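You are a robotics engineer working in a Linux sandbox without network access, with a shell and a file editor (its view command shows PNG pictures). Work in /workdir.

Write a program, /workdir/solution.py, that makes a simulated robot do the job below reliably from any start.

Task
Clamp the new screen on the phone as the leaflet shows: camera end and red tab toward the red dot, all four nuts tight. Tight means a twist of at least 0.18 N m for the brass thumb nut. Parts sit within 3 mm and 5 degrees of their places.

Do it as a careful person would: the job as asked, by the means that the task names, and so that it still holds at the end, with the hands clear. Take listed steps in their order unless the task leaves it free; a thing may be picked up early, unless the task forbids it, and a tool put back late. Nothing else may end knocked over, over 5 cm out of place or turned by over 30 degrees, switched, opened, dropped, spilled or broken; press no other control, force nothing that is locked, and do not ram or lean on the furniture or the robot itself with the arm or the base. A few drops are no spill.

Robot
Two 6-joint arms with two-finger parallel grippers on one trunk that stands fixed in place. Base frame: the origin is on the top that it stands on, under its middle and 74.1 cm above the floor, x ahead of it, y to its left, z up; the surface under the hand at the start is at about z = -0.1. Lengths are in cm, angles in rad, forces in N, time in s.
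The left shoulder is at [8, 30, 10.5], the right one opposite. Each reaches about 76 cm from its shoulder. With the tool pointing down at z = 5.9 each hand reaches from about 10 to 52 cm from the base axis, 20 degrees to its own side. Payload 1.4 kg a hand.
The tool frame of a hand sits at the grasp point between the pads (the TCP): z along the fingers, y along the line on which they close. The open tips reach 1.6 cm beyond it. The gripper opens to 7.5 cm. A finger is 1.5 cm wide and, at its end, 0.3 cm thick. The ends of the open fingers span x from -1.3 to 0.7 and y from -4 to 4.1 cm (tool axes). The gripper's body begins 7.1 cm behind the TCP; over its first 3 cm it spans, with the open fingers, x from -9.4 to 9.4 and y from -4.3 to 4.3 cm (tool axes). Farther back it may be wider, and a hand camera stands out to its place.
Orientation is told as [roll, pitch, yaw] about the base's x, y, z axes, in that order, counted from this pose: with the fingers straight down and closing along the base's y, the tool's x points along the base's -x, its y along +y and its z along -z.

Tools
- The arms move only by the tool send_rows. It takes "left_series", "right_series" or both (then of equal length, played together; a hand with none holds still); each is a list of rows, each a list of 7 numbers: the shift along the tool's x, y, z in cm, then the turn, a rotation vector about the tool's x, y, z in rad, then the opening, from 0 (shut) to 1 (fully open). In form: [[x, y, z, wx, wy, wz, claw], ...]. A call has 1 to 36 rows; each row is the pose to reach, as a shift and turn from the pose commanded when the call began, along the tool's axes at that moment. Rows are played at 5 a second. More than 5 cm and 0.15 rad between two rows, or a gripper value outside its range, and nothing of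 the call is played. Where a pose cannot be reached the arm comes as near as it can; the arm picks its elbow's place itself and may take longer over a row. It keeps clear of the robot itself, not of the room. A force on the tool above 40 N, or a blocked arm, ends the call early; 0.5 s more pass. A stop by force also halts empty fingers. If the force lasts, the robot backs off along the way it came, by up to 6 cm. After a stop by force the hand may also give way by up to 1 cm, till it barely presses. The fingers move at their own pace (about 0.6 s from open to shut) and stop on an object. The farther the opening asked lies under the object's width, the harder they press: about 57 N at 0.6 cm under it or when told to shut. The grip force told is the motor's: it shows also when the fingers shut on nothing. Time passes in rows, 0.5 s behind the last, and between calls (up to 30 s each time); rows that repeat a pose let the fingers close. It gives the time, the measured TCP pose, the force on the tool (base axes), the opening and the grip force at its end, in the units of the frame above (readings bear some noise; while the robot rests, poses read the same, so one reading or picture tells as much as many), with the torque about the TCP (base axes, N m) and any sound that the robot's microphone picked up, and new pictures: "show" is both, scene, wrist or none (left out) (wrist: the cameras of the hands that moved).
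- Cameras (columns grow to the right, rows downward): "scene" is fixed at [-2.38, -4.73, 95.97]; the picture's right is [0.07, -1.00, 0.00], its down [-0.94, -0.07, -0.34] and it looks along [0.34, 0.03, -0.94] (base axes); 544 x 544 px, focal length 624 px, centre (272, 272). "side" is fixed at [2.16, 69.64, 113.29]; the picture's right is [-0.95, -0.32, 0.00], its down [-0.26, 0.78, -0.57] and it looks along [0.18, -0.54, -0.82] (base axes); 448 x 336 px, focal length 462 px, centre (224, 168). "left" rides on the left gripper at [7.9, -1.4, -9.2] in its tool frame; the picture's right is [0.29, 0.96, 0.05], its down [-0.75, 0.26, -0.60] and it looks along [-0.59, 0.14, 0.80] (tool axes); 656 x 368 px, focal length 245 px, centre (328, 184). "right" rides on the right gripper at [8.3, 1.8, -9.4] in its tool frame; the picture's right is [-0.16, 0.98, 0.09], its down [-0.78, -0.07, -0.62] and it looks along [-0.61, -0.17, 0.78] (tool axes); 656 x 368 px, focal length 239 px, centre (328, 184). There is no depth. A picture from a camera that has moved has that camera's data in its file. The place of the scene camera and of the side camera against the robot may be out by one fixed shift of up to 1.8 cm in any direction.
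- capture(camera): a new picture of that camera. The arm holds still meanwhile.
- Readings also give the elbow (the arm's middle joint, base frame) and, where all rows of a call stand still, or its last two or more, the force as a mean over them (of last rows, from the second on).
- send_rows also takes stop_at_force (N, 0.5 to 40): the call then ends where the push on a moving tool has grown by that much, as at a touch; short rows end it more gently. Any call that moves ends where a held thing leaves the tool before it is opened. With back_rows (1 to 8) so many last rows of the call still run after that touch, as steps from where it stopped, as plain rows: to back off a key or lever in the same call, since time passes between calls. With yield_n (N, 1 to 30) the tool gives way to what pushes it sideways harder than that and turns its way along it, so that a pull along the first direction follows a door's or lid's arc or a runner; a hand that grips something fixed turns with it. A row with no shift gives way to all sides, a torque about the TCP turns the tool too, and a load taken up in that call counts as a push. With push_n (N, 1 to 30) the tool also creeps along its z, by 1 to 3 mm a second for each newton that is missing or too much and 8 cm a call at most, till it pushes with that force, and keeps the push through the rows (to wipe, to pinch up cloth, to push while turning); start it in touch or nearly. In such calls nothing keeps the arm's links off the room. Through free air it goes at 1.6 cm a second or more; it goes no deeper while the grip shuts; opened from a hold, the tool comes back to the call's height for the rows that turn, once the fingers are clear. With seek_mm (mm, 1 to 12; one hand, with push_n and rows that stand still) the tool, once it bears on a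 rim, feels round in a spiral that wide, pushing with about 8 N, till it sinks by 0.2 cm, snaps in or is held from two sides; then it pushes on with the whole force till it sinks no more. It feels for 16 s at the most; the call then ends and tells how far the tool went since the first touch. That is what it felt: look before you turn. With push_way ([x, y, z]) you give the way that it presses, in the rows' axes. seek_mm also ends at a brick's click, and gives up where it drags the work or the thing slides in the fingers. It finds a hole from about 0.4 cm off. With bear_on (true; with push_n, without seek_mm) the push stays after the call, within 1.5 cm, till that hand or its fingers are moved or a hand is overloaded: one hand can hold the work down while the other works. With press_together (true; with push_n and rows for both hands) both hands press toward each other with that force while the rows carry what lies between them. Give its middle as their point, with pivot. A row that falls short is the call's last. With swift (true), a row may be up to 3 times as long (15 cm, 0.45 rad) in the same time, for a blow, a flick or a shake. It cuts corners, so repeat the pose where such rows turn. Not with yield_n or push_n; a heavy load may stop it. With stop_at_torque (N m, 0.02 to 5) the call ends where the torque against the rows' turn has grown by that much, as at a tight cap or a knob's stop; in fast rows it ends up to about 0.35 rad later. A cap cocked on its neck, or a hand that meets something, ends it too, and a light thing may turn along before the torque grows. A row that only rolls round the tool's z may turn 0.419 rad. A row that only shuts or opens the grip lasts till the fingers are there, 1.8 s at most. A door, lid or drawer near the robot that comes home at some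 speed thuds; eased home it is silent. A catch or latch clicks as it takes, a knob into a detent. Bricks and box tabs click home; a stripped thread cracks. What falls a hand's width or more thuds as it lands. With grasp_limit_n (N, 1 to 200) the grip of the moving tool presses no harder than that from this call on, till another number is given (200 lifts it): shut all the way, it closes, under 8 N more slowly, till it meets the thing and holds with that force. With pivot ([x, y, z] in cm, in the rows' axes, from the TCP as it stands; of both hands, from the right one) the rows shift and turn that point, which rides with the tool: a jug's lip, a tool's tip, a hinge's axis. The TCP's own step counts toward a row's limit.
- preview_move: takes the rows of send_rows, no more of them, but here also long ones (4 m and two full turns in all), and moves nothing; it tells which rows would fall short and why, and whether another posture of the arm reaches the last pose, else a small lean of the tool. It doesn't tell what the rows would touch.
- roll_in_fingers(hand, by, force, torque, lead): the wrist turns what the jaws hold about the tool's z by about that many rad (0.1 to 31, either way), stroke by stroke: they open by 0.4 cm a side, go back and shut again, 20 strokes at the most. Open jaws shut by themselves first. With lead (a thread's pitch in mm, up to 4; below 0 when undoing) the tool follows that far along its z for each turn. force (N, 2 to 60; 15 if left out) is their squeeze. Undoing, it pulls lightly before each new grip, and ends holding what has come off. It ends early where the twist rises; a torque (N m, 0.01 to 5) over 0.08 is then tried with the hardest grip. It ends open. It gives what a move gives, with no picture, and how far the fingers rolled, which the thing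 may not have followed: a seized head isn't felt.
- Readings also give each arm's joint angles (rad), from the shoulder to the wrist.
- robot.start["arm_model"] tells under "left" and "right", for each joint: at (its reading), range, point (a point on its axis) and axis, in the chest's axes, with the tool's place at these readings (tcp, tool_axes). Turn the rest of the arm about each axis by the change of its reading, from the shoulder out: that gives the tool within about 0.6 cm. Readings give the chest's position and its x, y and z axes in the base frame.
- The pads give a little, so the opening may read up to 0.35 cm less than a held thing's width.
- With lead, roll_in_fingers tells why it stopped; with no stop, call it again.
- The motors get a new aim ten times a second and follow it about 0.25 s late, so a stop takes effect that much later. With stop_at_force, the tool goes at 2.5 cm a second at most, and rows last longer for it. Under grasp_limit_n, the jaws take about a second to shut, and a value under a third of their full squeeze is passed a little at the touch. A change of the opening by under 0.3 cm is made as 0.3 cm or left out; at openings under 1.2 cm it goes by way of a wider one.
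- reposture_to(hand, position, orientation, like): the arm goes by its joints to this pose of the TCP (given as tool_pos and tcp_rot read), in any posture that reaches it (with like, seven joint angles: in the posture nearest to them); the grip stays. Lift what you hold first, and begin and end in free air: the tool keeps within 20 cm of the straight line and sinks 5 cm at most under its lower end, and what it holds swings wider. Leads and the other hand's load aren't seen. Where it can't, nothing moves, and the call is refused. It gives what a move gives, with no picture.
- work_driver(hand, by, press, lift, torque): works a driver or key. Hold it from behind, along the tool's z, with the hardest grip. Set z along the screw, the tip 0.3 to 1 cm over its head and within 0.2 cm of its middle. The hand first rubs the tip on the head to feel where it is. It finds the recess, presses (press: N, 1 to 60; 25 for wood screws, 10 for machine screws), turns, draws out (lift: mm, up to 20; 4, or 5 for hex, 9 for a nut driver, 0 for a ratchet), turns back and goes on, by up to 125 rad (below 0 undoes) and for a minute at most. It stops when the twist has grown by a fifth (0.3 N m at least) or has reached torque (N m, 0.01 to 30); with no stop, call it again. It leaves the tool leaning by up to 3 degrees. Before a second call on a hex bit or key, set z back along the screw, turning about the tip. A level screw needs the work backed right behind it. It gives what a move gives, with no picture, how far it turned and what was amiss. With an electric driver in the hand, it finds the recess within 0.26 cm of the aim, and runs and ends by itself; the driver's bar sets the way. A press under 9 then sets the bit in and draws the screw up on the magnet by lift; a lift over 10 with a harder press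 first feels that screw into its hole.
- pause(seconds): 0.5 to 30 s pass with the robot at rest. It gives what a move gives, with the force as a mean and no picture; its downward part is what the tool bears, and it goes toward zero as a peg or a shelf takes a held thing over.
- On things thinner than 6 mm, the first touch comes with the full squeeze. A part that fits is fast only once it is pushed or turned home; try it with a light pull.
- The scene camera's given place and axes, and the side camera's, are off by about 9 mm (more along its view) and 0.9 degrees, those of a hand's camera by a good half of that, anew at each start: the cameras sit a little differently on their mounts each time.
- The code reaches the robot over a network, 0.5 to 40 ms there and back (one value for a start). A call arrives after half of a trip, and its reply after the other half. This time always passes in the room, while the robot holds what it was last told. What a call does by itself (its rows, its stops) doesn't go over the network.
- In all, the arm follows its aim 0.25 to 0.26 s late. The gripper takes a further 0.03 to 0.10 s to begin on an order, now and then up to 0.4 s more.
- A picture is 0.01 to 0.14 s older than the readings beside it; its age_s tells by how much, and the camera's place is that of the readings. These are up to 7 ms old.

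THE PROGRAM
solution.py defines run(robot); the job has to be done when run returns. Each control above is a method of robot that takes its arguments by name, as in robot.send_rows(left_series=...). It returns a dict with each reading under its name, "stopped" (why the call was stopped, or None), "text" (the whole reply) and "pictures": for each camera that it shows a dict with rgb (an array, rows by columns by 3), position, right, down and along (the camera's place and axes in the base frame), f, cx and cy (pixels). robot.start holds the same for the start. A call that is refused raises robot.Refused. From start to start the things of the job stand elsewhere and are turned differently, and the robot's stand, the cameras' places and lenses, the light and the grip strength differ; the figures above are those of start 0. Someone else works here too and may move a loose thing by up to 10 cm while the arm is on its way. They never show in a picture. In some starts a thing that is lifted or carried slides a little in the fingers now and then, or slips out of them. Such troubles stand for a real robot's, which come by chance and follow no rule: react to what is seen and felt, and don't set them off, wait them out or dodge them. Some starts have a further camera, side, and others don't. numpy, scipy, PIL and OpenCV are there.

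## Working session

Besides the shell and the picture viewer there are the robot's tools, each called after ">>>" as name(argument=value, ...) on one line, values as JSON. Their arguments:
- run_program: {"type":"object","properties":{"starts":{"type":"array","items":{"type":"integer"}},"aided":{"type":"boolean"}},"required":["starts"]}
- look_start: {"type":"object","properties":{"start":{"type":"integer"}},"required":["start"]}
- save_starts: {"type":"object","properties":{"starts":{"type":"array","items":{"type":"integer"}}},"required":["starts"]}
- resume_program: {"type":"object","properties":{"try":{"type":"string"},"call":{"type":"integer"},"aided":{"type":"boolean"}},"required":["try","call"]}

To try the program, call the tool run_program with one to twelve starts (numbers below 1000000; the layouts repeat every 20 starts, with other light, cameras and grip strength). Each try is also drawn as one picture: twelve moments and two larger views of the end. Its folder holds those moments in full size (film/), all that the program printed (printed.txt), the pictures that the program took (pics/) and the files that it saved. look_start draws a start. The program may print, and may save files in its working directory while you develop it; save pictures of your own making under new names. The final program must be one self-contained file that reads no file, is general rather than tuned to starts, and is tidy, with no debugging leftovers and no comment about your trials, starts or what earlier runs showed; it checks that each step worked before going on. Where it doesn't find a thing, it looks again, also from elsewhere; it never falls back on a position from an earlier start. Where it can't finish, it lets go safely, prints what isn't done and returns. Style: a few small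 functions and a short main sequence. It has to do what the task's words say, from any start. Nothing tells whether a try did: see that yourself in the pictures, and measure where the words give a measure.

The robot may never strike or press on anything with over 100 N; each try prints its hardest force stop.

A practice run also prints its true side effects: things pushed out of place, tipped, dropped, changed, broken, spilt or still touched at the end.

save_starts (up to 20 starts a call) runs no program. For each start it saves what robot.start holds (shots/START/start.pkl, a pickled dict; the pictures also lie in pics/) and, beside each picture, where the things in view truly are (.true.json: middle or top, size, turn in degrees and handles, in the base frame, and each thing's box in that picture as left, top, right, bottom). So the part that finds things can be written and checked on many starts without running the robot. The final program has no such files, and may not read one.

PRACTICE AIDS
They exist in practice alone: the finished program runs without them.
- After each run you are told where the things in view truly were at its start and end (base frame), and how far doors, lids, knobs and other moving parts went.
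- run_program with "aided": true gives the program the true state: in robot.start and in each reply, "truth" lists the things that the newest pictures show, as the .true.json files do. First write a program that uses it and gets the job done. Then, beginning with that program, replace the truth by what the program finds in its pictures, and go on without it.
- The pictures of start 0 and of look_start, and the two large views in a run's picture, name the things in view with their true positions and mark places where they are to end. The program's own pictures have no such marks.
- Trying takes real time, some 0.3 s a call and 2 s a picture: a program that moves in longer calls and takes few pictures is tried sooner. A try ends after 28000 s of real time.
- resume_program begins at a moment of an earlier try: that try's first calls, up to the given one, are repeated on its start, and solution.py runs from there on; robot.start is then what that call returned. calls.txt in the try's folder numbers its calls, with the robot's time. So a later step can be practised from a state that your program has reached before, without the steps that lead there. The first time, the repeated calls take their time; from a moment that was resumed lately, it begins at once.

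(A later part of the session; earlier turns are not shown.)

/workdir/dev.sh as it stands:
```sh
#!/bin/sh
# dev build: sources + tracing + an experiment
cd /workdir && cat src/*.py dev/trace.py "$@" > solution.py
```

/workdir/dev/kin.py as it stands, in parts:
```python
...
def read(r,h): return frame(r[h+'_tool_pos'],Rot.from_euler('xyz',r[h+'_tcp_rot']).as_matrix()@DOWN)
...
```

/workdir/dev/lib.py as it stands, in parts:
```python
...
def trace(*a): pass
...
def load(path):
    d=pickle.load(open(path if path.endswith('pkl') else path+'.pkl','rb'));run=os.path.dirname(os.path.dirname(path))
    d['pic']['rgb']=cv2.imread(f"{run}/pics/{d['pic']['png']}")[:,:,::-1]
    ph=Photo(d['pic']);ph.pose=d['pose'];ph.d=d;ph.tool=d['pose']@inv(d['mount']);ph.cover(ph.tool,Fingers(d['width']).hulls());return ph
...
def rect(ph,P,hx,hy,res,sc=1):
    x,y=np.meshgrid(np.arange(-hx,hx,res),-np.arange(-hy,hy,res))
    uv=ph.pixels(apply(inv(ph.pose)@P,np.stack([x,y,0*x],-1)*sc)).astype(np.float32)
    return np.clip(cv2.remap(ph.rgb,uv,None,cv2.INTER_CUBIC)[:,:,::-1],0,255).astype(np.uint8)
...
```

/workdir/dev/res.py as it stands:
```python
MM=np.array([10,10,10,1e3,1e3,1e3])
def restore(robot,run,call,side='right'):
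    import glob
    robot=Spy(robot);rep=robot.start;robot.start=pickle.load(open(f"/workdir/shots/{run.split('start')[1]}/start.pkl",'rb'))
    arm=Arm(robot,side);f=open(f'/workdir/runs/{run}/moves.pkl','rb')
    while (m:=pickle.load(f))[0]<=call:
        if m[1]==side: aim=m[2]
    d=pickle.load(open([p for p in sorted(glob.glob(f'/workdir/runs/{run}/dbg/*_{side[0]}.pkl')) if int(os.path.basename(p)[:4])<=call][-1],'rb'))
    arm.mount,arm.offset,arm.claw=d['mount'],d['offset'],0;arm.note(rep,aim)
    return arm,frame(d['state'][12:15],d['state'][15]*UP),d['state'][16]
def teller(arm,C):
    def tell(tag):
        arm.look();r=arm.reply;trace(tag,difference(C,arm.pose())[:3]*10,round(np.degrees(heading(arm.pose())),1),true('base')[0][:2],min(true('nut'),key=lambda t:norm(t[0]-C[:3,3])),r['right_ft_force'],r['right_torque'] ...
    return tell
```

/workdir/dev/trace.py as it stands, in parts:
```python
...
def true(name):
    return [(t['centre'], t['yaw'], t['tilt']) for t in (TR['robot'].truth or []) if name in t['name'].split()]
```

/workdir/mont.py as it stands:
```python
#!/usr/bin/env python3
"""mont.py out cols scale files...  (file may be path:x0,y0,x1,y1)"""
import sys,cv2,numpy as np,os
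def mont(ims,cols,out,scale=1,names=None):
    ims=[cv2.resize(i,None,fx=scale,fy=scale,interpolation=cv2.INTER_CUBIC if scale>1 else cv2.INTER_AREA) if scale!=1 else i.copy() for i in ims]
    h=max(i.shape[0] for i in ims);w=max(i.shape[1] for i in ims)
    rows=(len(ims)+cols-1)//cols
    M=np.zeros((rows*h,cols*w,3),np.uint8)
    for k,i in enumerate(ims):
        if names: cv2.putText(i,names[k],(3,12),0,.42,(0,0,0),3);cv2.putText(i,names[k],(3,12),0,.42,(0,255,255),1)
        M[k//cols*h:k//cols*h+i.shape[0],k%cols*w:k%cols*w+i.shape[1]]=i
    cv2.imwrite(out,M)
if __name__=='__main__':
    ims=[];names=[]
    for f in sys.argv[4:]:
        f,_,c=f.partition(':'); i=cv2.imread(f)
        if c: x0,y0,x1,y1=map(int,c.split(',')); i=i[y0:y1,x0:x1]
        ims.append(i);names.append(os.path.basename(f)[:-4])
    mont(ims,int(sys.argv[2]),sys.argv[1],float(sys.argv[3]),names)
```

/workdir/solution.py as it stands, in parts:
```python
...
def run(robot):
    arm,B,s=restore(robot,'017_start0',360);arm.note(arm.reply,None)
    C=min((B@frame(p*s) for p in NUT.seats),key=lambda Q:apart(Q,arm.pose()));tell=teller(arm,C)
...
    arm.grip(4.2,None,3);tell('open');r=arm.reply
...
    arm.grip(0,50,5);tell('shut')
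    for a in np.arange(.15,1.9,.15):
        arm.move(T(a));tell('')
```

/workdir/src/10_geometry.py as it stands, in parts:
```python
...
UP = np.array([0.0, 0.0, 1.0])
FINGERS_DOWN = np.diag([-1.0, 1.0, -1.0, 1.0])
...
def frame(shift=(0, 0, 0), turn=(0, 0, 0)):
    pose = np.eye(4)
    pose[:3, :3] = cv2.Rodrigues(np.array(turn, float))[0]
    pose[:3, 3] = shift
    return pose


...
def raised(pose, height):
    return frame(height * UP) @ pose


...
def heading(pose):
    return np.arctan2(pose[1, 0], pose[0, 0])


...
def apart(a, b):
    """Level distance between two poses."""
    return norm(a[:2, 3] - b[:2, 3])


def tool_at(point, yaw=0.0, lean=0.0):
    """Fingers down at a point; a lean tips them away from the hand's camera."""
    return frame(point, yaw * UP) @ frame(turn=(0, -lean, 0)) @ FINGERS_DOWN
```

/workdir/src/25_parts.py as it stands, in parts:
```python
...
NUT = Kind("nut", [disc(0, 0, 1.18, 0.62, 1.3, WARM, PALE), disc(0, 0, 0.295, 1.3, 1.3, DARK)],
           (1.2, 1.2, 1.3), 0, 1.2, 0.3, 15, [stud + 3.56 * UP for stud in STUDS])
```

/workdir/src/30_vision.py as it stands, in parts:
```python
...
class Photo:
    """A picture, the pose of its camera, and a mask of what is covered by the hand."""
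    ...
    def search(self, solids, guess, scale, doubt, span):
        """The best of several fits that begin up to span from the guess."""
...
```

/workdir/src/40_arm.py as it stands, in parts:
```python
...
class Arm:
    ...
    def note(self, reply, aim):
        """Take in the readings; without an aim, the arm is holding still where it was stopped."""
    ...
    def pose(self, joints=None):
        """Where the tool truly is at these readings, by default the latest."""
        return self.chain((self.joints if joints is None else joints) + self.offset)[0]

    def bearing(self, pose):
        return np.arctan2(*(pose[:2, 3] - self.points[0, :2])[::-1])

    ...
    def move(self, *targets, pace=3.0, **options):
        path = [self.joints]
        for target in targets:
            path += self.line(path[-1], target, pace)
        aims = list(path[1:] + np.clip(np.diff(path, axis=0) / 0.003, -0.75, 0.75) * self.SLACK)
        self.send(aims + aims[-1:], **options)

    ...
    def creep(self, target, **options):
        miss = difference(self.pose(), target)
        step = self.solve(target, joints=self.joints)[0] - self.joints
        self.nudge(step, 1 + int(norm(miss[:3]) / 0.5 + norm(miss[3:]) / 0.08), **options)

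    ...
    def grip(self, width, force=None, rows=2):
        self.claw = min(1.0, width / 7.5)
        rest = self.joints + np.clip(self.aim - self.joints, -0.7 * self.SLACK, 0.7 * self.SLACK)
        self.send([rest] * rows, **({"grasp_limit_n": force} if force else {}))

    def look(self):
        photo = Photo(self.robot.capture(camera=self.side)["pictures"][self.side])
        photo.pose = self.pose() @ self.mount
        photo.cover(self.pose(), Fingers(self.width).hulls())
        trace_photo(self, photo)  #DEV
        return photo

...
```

View /workdir/v/a.png

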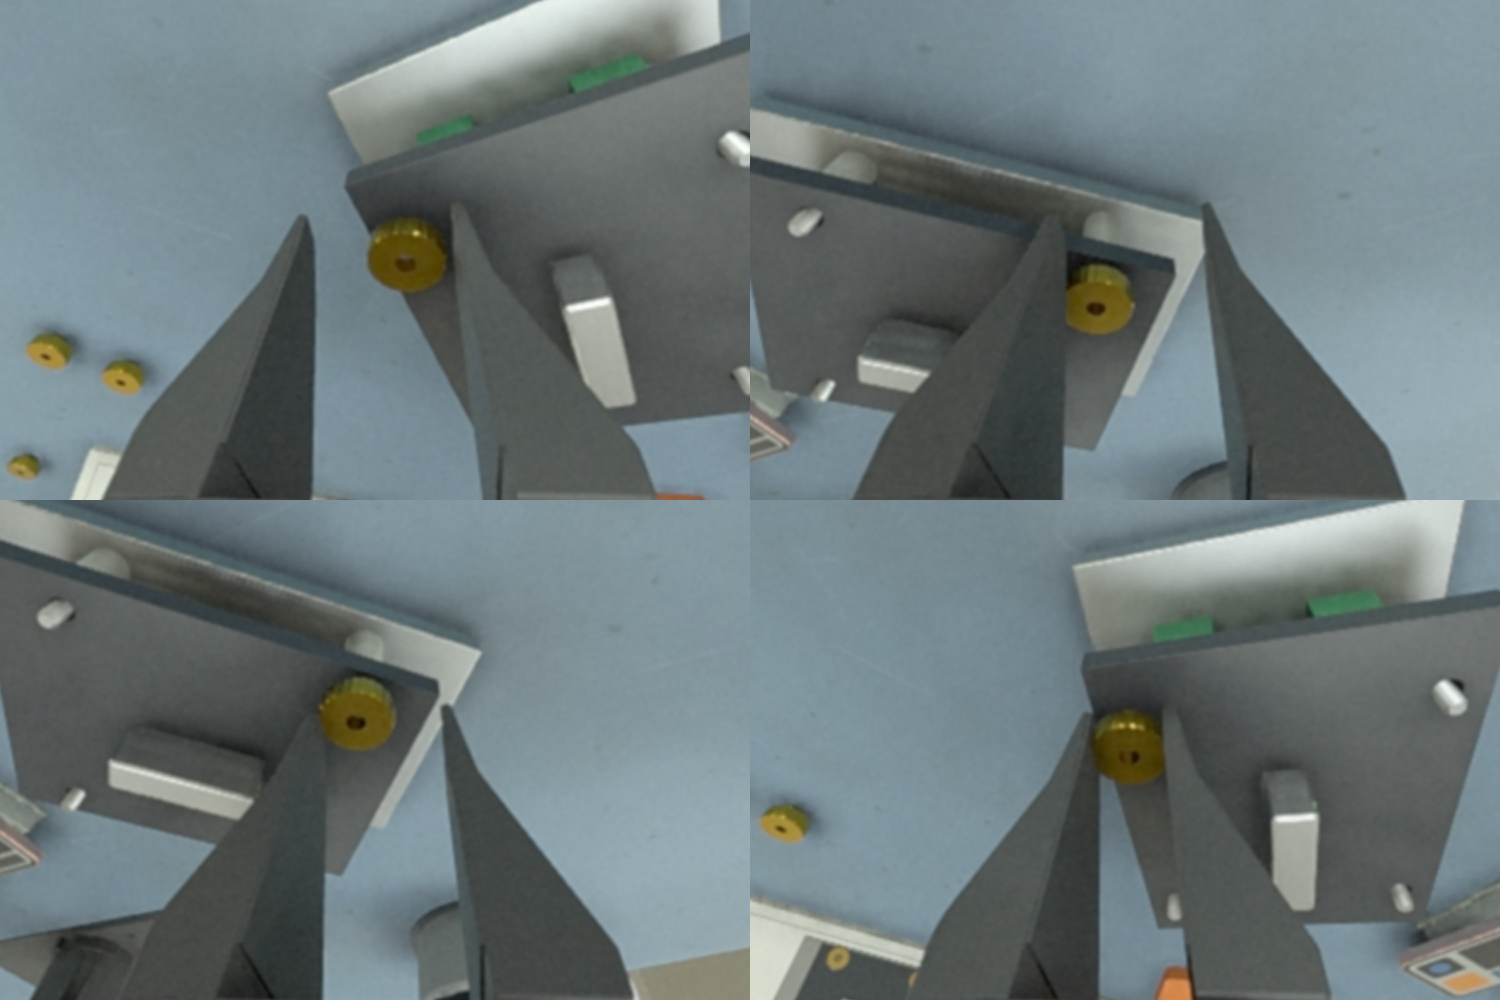

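```bash
cd /workdir
cat > dev/e11.py <<'E'
def run(robot):
    arm,B,s=restore(robot,'017_start0',360);arm.note(arm.reply,None)
    C=min((B@frame(p*s) for p in NUT.seats),key=lambda Q:apart(Q,arm.pose()));tell=teller(arm,C)
    y=arm.bearing(C)+1.9;z=6.5;T=lambda a:tool_at([*C[:2,3],z],y-a)
    arm.grip(4.2,None,3);tell('open');r=arm.reply
    r=arm.robot.reposture_to(hand='right',position=r['right_tool_pos'],orientation=r['right_tcp_rot'],like=r['right_joint angles']);aim=arm.joints+arm.FLEX*(arm.aim-arm.joints);arm.note(r,aim);tell('sync')
    arm.move(raised(arm.pose(),3),raised(T(0),3));arm.creep(raised(T(0),1.5))
    for h in (0,0):
        f=arm.look().search(NUT.solids,C,s,[.5,.5,.02,.001,.001,.001],1);trace(f.share,f.pose[:3,3]-C[:3,3]);C[:2,3]=f.pose[:2,3];arm.creep(T(0));tell('open')
    arm.grip(0,50,5);tell('shut')
    for a in np.arange(.15,1.9,.15):
        arm.move(T(a));tell('')
E
./dev.sh dev/res.py dev/e11.py
```

```text
(no output)
```

>>> resume_program(try="019_start0", call=388, aided=true)

```text
start 0: the program crashed; ended at 515 s after 27 calls; force stops 0; side effects: sp nut is still touched; picture: runs/024_start0/film.png
truly, at the start (base frame, cm): press base middle [24.8, 5.1, 2.5], turned -131.0 degrees; screenless phone middle [24.7, 23.9, 1.7], turned -179.0 degrees; red-tabbed screen middle [22.8, 32.3, 1.5], turned -166.0 degrees; orange press pad middle [42.3, 21.8, 0.3], turned -59.0 degrees; press plate middle [43.1, 4.3, 1.3], turned -94.0 degrees; white stop sleeve middle [19.5, -18.3, 1.1], turned 99.0 degrees; white stop sleeve middle [36.3, -24.1, 1.1], turned 125.0 degrees; white stop sleeve middle [27.9, -14.1, 1.1], turned -25.0 degrees; white stop sleeve middle [49.7, -13.3, 1.1], turned 177.0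 degrees; brass thumb nut middle [36.5, -11.2, 0.5], turned 141.0 degrees; brass thumb nut middle [44.7, -13.9, 0.5], turned 37.0 degrees; brass thumb nut middle [61.8, -15.3, 0.5], turned 41.0 degrees; brass thumb nut middle [44.7, -9.6, 0.5], turned 28.0 degrees; screen press leaflet middle [60.7, 11.3, 12.9], turned -77.0 degrees; lamp lens middle [35.3, 64.7, 0.4], turned -79.0 degrees
truly, at the end (base frame, cm): press base middle [24.8, 5.1, 2.5], turned -131.0 degrees; screenless phone middle [24.7, 23.9, 1.7], turned -179.0 degrees; red-tabbed screen middle [22.8, 32.3, 1.5], turned -166.0 degrees; orange press pad middle [42.3, 21.8, 0.3], turned -59.0 degrees; press plate middle [24.8, 5.1, 5.0], turned -131.0 degrees; white stop sleeve middle [25.0, -1.2, 2.3], turned -109.0 degrees; white stop sleeve middle [31.1, 5.8, 2.3], turned 64.0 degrees; brass thumb nut middle [25.0, -1.2, 5.1], turned 66.0 degrees; brass thumb nut middle [44.7, -13.9, 0.5], turned 37.0 degrees; brass thumb nut middle [61.8, -15.3, 0.5], turned 41.0 degrees; brass thumb nut middle [44.7, -9.6, 0.5], turned 28.0 degrees; screen press leaflet middle [60.7, 11.3, 12.9], turned -77.0 degrees; lamp lens middle [35.3, 64.7, 0.4], turned -79.0 degrees
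Traceback (most recent call last):
  File "solution.py", line 603, in run
    arm.move(T(a));tell('')
    ~~~~~~~~^^^^^^
  File "solution.py", line 428, in move
    self.send(aims + aims[-1:], **options)
    ~~~~~~~~~^^^^^^^^^^^^^^^^^^^^^^^^^^^^^
  File "solution.py", line 408, in send
    raise Trouble(f"the {self.side} arm was stopped ({stopped})")
<run_path>.Trouble: the right arm was stopped (stopped in row 4 (right hand): the held thing left the tool; the commanded pose is now the measured one)
```

```bash
cd /workdir && d=$(ls -d runs/* | tail -1); echo $d; grep -v '  mv' $d/trace.txt | grep '^\[' | sed -E 's/\(\[24.8, 5.1, 2.5\], -131.0\)//; s/\[25.0, -1.2, //' | cut -c1-150
```

```text
runs/024_start0
[2 494s] open [ 9.38  4.77 15.45] -148.0  (5.0], 64.0, 0) [-1.0, -0.3, 0.6] -0.08 [ 0. 11.] 4.22 0.0  
[4 494s] sync [ 9.83  4.03 15.58] -148.0  (5.0], 65.0, 0) [-0.1, 0.7, -0.6] 0.05 [0. 0.] 4.22 0.2  
[7 502s] 0.639 [-0.07 -0.02  0.  ]
[9 504s] open [-1.6  -0.46 19.73] -13.8  (5.1], 66.0, 0) [0.5, -0.1, 2.3] 0.04 [11. 13.] 4.22 0.1  
[10 504s] 0.614 [-0.09  0.04  0.  ]
[12 505s] open [-0.92  0.5  16.86] -13.9  (5.1], 66.0, 0) [1.1, 3.0, 1.0] 0.07 [-20.  19.] 4.22 0.0  
[14 506s] shut [-0.77  0.85 15.8 ] -14.1  (5.1], 66.0, 0) [2.1, 0.7, 0.3] 0.11 [-15.   6.] 2.18 45.5  
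[16 507s]  [-0.56 -0.12 16.04] -18.6  (5.1], 65.0, 0) [-0.6, -4.8, 0.0] 0.52 [17. 81.] 2.18 47.0  
[18 509s]  [-0.44  0.68 16.03] -28.0  (5.1], 65.0, 0) [-1.5, -3.5, 0.7] 0.36 [ 9. 68.] 2.21 47.5  
[20 510s]  [-0.32 -0.02 16.12] -37.7  (5.1], 66.0, 0) [-1.9, -3.8, 0.2] 0.18 [14. 46.] 2.14 44.8  
[22 511s]  [-0.57 -1.23 16.13] -46.2  (5.1], 66.0, 0) [-1.4, -4.1, -0.3] 0.14 [16. 43.] 2.04 39.7  
[24 512s]  [-1.01 -1.96 15.83] -51.8  (5.1], 65.0, 0) [-1.5, -4.6, -0.6] 0.6 [15. 90.] 2.07 40.6  
[26 513s]  [-1.92 -3.28 15.86] -60.9  (5.1], 65.0, 0) [-2.0, -4.0, 0.2] 0.52 [14. 76.] 2.14 43.6  
```

```bash
cd /workdir && cat > dev/e12.py <<'E'
def run(robot):
    arm,B,s=restore(robot,'017_start11',217)
    C=frame(arm.pose()[:3,3]);tell=teller(arm,C);tell('go')
    y=heading(arm.pose()@FINGERS_DOWN);T=lambda a,dz:tool_at(C[:3,3]+dz*UP,y-a)
    for a in (-.3,0,.4,.8,1.2,1.6,2.2,3): arm.move(T(a,-.35));tell(f'turn {a}')
    arm.creep(T(3,.5));tell('pull')
    arm.creep(T(3,-.3));tell('press');arm.creep(T(3,-.3));tell('press')
    arm.grip(0,5,5);tell('light')
    for a in (2,1,0,1,2,3): arm.move(T(a,-.35));tell(f'turn {a}')
    arm.grip(0,25,5);arm.creep(T(3,.5));tell('pull')
E
./dev.sh dev/res.py dev/e12.py
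```

```text
(no output)
```

>>> resume_program(try="017_start11", call=217, aided=true)

```text
start 11: the program crashed; ended at 242 s after 26 calls; force stops 0; side effects: sp nut is still touched; picture: runs/025_start11/film.png
truly, at the start (base frame, cm): press base middle [23.0, -10.5, 2.2], turned -12.0 degrees; screenless phone middle [30.4, 11.1, 1.0], turned 167.0 degrees; red-tabbed screen middle [32.5, 18.7, 0.8], turned 173.0 degrees; orange press pad middle [48.0, 14.4, -0.3], turned -95.0 degrees; press plate middle [44.3, -5.9, 0.8], turned 84.0 degrees; white stop sleeve middle [39.4, -19.7, 0.5], turned 82.0 degrees; white stop sleeve middle [3.7, -15.4, 0.5], turned 46.0 degrees; white stop sleeve middle [36.2, -26.9, 0.5], turned -46.0 degrees; white stop sleeve middle [16.7, 4.9, 0.5], turned 141.0 degrees; brass thumb nut middle [36.4, -22.8, -0.2], turned -82.0 degrees; brass thumb nut middle [30.1, -26.3, -0.2], turned -172.0 degrees; brass thumb nut middle [31.2, -37.2, -0.2], turned 167.0 degrees; brass thumb nut middle [24.6, -27.7, -0.2], turned -152.0 degrees; charge gauge middle [34.8, 34.8, 0.6], turned -96.0 degrees; green button middle [48.2, 32.1, -0.4], turned -98.0 degrees; red fuse middle [35.4, 40.7, 0.6], turned -96.0 degrees
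truly, at the end (base frame, cm): press base middle [23.0, -10.6, 2.2], turned -12.0 degrees; screenless phone middle [30.4, 11.1, 1.0], turned 167.0 degrees; red-tabbed screen middle [32.5, 18.7, 0.8], turned 173.0 degrees; orange press pad middle [48.0, 14.4, -0.3], turned -95.0 degrees; press plate middle [23.1, -10.6, 5.0], turned -12.0 degrees; white stop sleeve middle [18.9, -4.7, 2.0], turned -151.0 degrees; white stop sleeve middle [27.1, -16.5, 2.0], turned 1.0 degrees; white stop sleeve middle [29.3, -6.9, 2.0], turned 49.0 degrees; white stop sleeve middle [16.9, -14.1, 2.0], turned -155.0 degrees; brass thumb nut middle [16.8, -14.2, 5.6], turned -150.0 degrees; brass thumb nut middle [30.1, -26.3, -0.2], turned -172.0 degrees; brass thumb nut middle [31.2, -37.2, -0.2], turned 167.0 degrees; brass thumb nut middle [24.6, -27.7, -0.2], turned -152.0 degrees; charge gauge middle [34.8, 34.8, 0.6], turned -96.0 degrees; green button middle [48.2, 32.1, -0.4], turned -98.0 degrees; red fuse middle [35.4, 40.7, 0.6], turned -96.0 degrees
Traceback (most recent call last):
  File "solution.py", line 600, in run
    for a in (2,1,0,1,2,3): arm.move(T(a,-.35));tell(f'turn {a}')
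                            ~~~~~~~~^^^^^^^^^^^
  File "solution.py", line 428, in move
    self.send(aims + aims[-1:], **options)
    ~~~~~~~~~^^^^^^^^^^^^^^^^^^^^^^^^^^^^^
  File "solution.py", line 408, in send
    raise Trouble(f"the {self.side} arm was stopped ({stopped})")
<run_path>.Trouble: the right arm was stopped (stopped in row 11 (right hand): the held thing left the tool; the commanded pose is now the measured one)
```

```bash
cd /workdir && d=$(ls -d runs/* | tail -1); echo $d; grep -v '  mv' $d/trace.txt | grep '^\[' | sed -E 's/\(\[23.0, -10.5, 2.2\], -12.0\)//' | cut -c1-150
```

```text
runs/025_start11
[1 0s] go [0. 0. 0.] -47.6 ([23.0, -10.6, 2.2], -12.0) ([16.8, -14.2, 5.7], 18.0, 5) [-1.4, -1.9, 6.7] 0.07 [33. 15.] 2.4 23.7  
[3 222s] turn -0.3 [-0.19  0.56  0.11] -31.8 ([23.0, -10.6, 2.2], -12.0) ([16.8, -14.1, 5.7], 34.0, 5) [1.2, 1.9, 2.4] -0.04 [-14. -30.] 2.4 23.2  
[5 224s] turn 0 [-0.33 -0.75  0.2 ] -46.6 ([23.0, -10.6, 2.2], -12.0) ([16.8, -14.2, 5.7], 19.0, 5) [-3.3, -0.7, 5.7] 0.07 [18. 24.] 2.4 23.7  
[7 225s] turn 0.4 [-0.38 -0.78  0.12] -69.3 ([23.0, -10.6, 2.2], -12.0) ([16.8, -14.2, 5.7], -3.0, 5) [-2.0, -1.9, 4.0] 0.08 [19. 24.] 2.4 23.5  
[9 227s] turn 0.8 [-0.84 -0.98  0.17] -92.2 ([23.0, -10.6, 2.2], -12.0) ([16.8, -14.1, 5.7], -26.0, 5) [-1.8, -2.0, 3.7] 0.06 [25. 23.] 2.4 23.5  
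[11 228s] turn 1.2 [-1.19 -1.06 -0.22] -115.1 ([23.0, -10.6, 2.2], -12.0) ([16.8, -14.1, 5.7], -49.0, 5) [-0.8, -1.3, 4.6] 0.06 [24. 30.] 2.4 23.7  
[13 230s] turn 1.6 [-1.47 -1.04 -0.54] -138.4 ([23.0, -10.6, 2.2], -12.0) ([16.8, -14.1, 5.7], -72.0, 5) [0.7, 1.2, 2.2] 0.07 [-6. 23.] 2.4 23.8  
[15 232s] turn 2.2 [-1.67 -0.98 -1.1 ] -172.7 ([23.0, -10.6, 2.2], -12.0) ([16.9, -14.2, 5.7], -107.0, 5) [1.9, 2.3, 2.1] 0.1 [-15.  21.] 2.4 23.8  
[17 234s] turn 3 [-1.7  -0.88 -1.44] 141.5 ([23.0, -10.6, 2.2], -12.0) ([16.9, -14.2, 5.7], -153.0, 5) [1.5, 2.6, 1.6] 0.05 [-16.  25.] 2.4 23.7  
[19 235s] pull [-2.14 -2.5   2.1 ] 139.9 ([23.0, -10.6, 2.2], -12.0) ([16.8, -14.3, 6.1], -154.0, 5) [-0.6, -0.7, -3.4] 0.05 [-10.   9.] 2.4 23.7  
[21 236s] press [-2.08 -1.4  -2.07] 139.8 ([23.0, -10.6, 2.2], -12.0) ([16.8, -14.2, 5.6], -153.0, 0) [-0.9, 0.3, 2.9] -0.12 [  4. -20.] 2.4 23.2  
[23 237s] press [-2.16 -1.73 -2.19] 140.1 ([23.0, -10.6, 2.2], -12.0) ([16.8, -14.2, 5.6], -152.0, 0) [1.0, 2.7, 3.3] -0.11 [-16. -27.] 2.4 23.4  
[25 239s] light [-1.84 -0.79 -2.28] 140.4 ([23.0, -10.6, 2.2], -12.0) ([16.8, -14.2, 5.6], -152.0, 0) [1.9, 3.4, 0.7] 0.02 [-14.  -7.] 2.43 7.4  
```

```bash
cd /workdir
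ls shots/*/pics/000_side.png | wc -l; ./mont.py v/a.png 3 1.15 $(ls shots/{0,1,2,3,4,5,6,7,8,9,10,11,12,13,14,15,16,17,18,19}/pics/000_side.png 2>/dev/null | head -9)
```

```text
40
```

View /workdir/v/a.png

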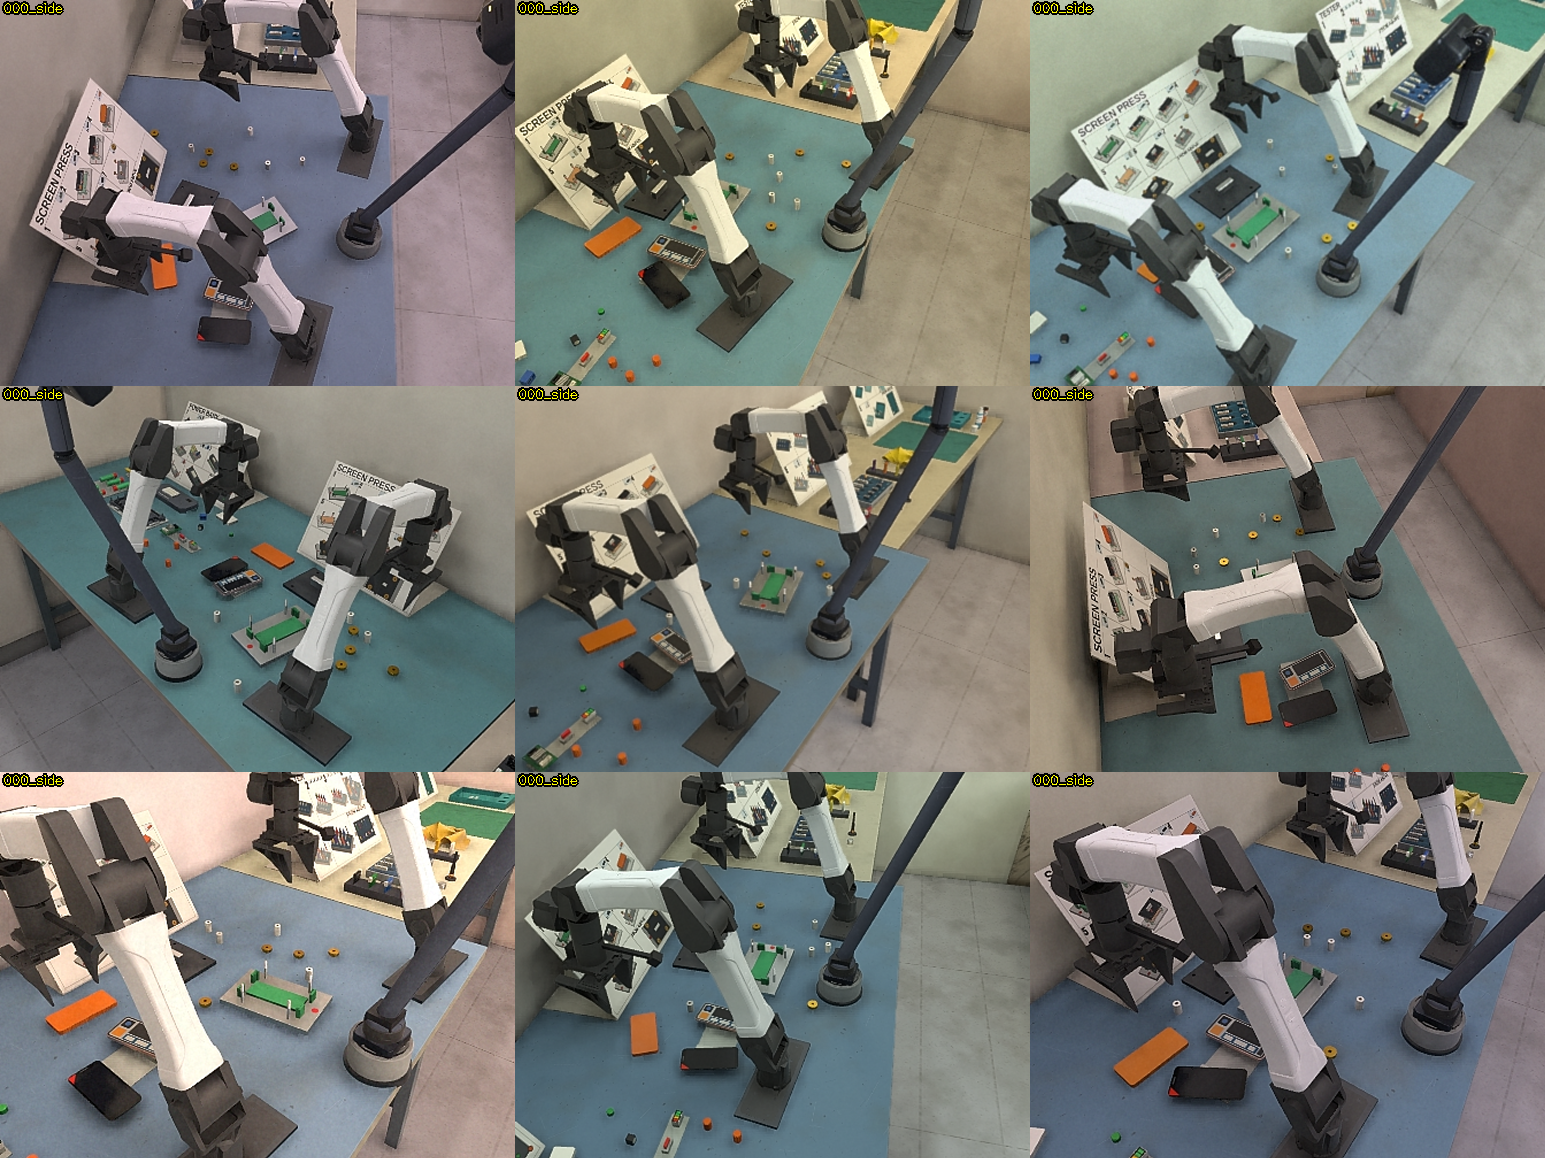

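```bash
cd /workdir
cat >> dev/lib.py <<'E'
def truth(i):
    out={}
    for c in ('scene','side','left','right'):
        T=json.load(open(f'/workdir/shots/{i}/pics/000_{c}.true.json'));T=T if isinstance(T,list) else T.get('things',T)
        for t in T:
            L=out.setdefault(t['name'].split()[-1] if 'leaflet' not in t['name'] or 'press' in t['name'] else 'other',[])
            if not any(t['centre']==u['centre'] for u in L): t['cam']=c;t['pose']=frame(t['centre'][:2]+[t['foot_top_z'][0]],np.radians(t['yaw'])*UP);L.append(t)
    return out
def start(i): return pickle.load(open(f'/workdir/shots/{i}/start.pkl','rb'))
E
python3 - <<'E'
exec(open('/workdir/dev/lib.py').read())
for i in range(20):
    T=truth(i);print(i,round(T['base'][0]['size'][0]/19,2),[(t['centre'],t['size'],t['yaw']) for t in T.get('leaflet',[])],[(t['centre'],t['size'],t['yaw']) for t in T.get('other',[]) if abs(t['centre'][1])<110], [k for k in T if 'stand' in k or 'riser' in k or 'block'==k and 0])
print({k for i in range(20) for k in truth(i)})
ims=[]
for i in (0,2,6,8,10,12):
    s=start(i);T=truth(i);ph=Photo(s['pictures']['scene']);ims.append(np.rot90(rect(ph,frame([33,2,T['base'][0]['foot_top_z'][0]]),36,48,.19)).copy())
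mont(ims,3,'v/a.png')
E
```

```text
0 0.93 [([60.7, 11.3, 12.9], [41.2, 18.9, 26.0], -77.0)] [] []
1 1.03 [([62.7, 17.6, 12.1], [40.0, 18.3, 25.3], -79.0)] [] []
2 1.08 [] [] []
3 1.08 [] [] []
4 0.93 [] [] []
5 1.01 [([59.0, 12.8, 11.7], [39.0, 17.9, 24.7], -79.0)] [] []
6 1.07 [] [] []
7 1.03 [] [] []
8 0.96 [] [] []
9 1.07 [([57.2, 22.5, 13.0], [41.9, 19.2, 26.4], -78.0)] [] []
10 1.06 [] [] []
11 1.06 [] [] []
12 1.0 [] [] []
13 0.94 [([54.8, 5.4, 11.8], [39.9, 18.3, 25.2], -86.0)] [] []
14 0.96 [] [] []
15 0.95 [([56.3, 7.1, 12.3], [41.1, 18.8, 25.9], -83.0)] [] []
16 0.99 [([60.7, 8.5, 12.3], [41.3, 18.9, 26.1], -85.0)] [] []
17 1.03 [] [] []
18 1.03 [([64.5, 14.2, 12.5], [39.7, 18.2, 25.1], -84.0)] [] []
19 1.02 [([54.8, 6.8, 12.2], [39.6, 18.1, 25.0], -93.0)] [] []
{'screen', 'plate', 'base', 'lens', 'sleeve', 'button', 'guard', 'block', 'pad', 'phone', 'fuse', 'gauge', 'nut', 'leaflet'}
```

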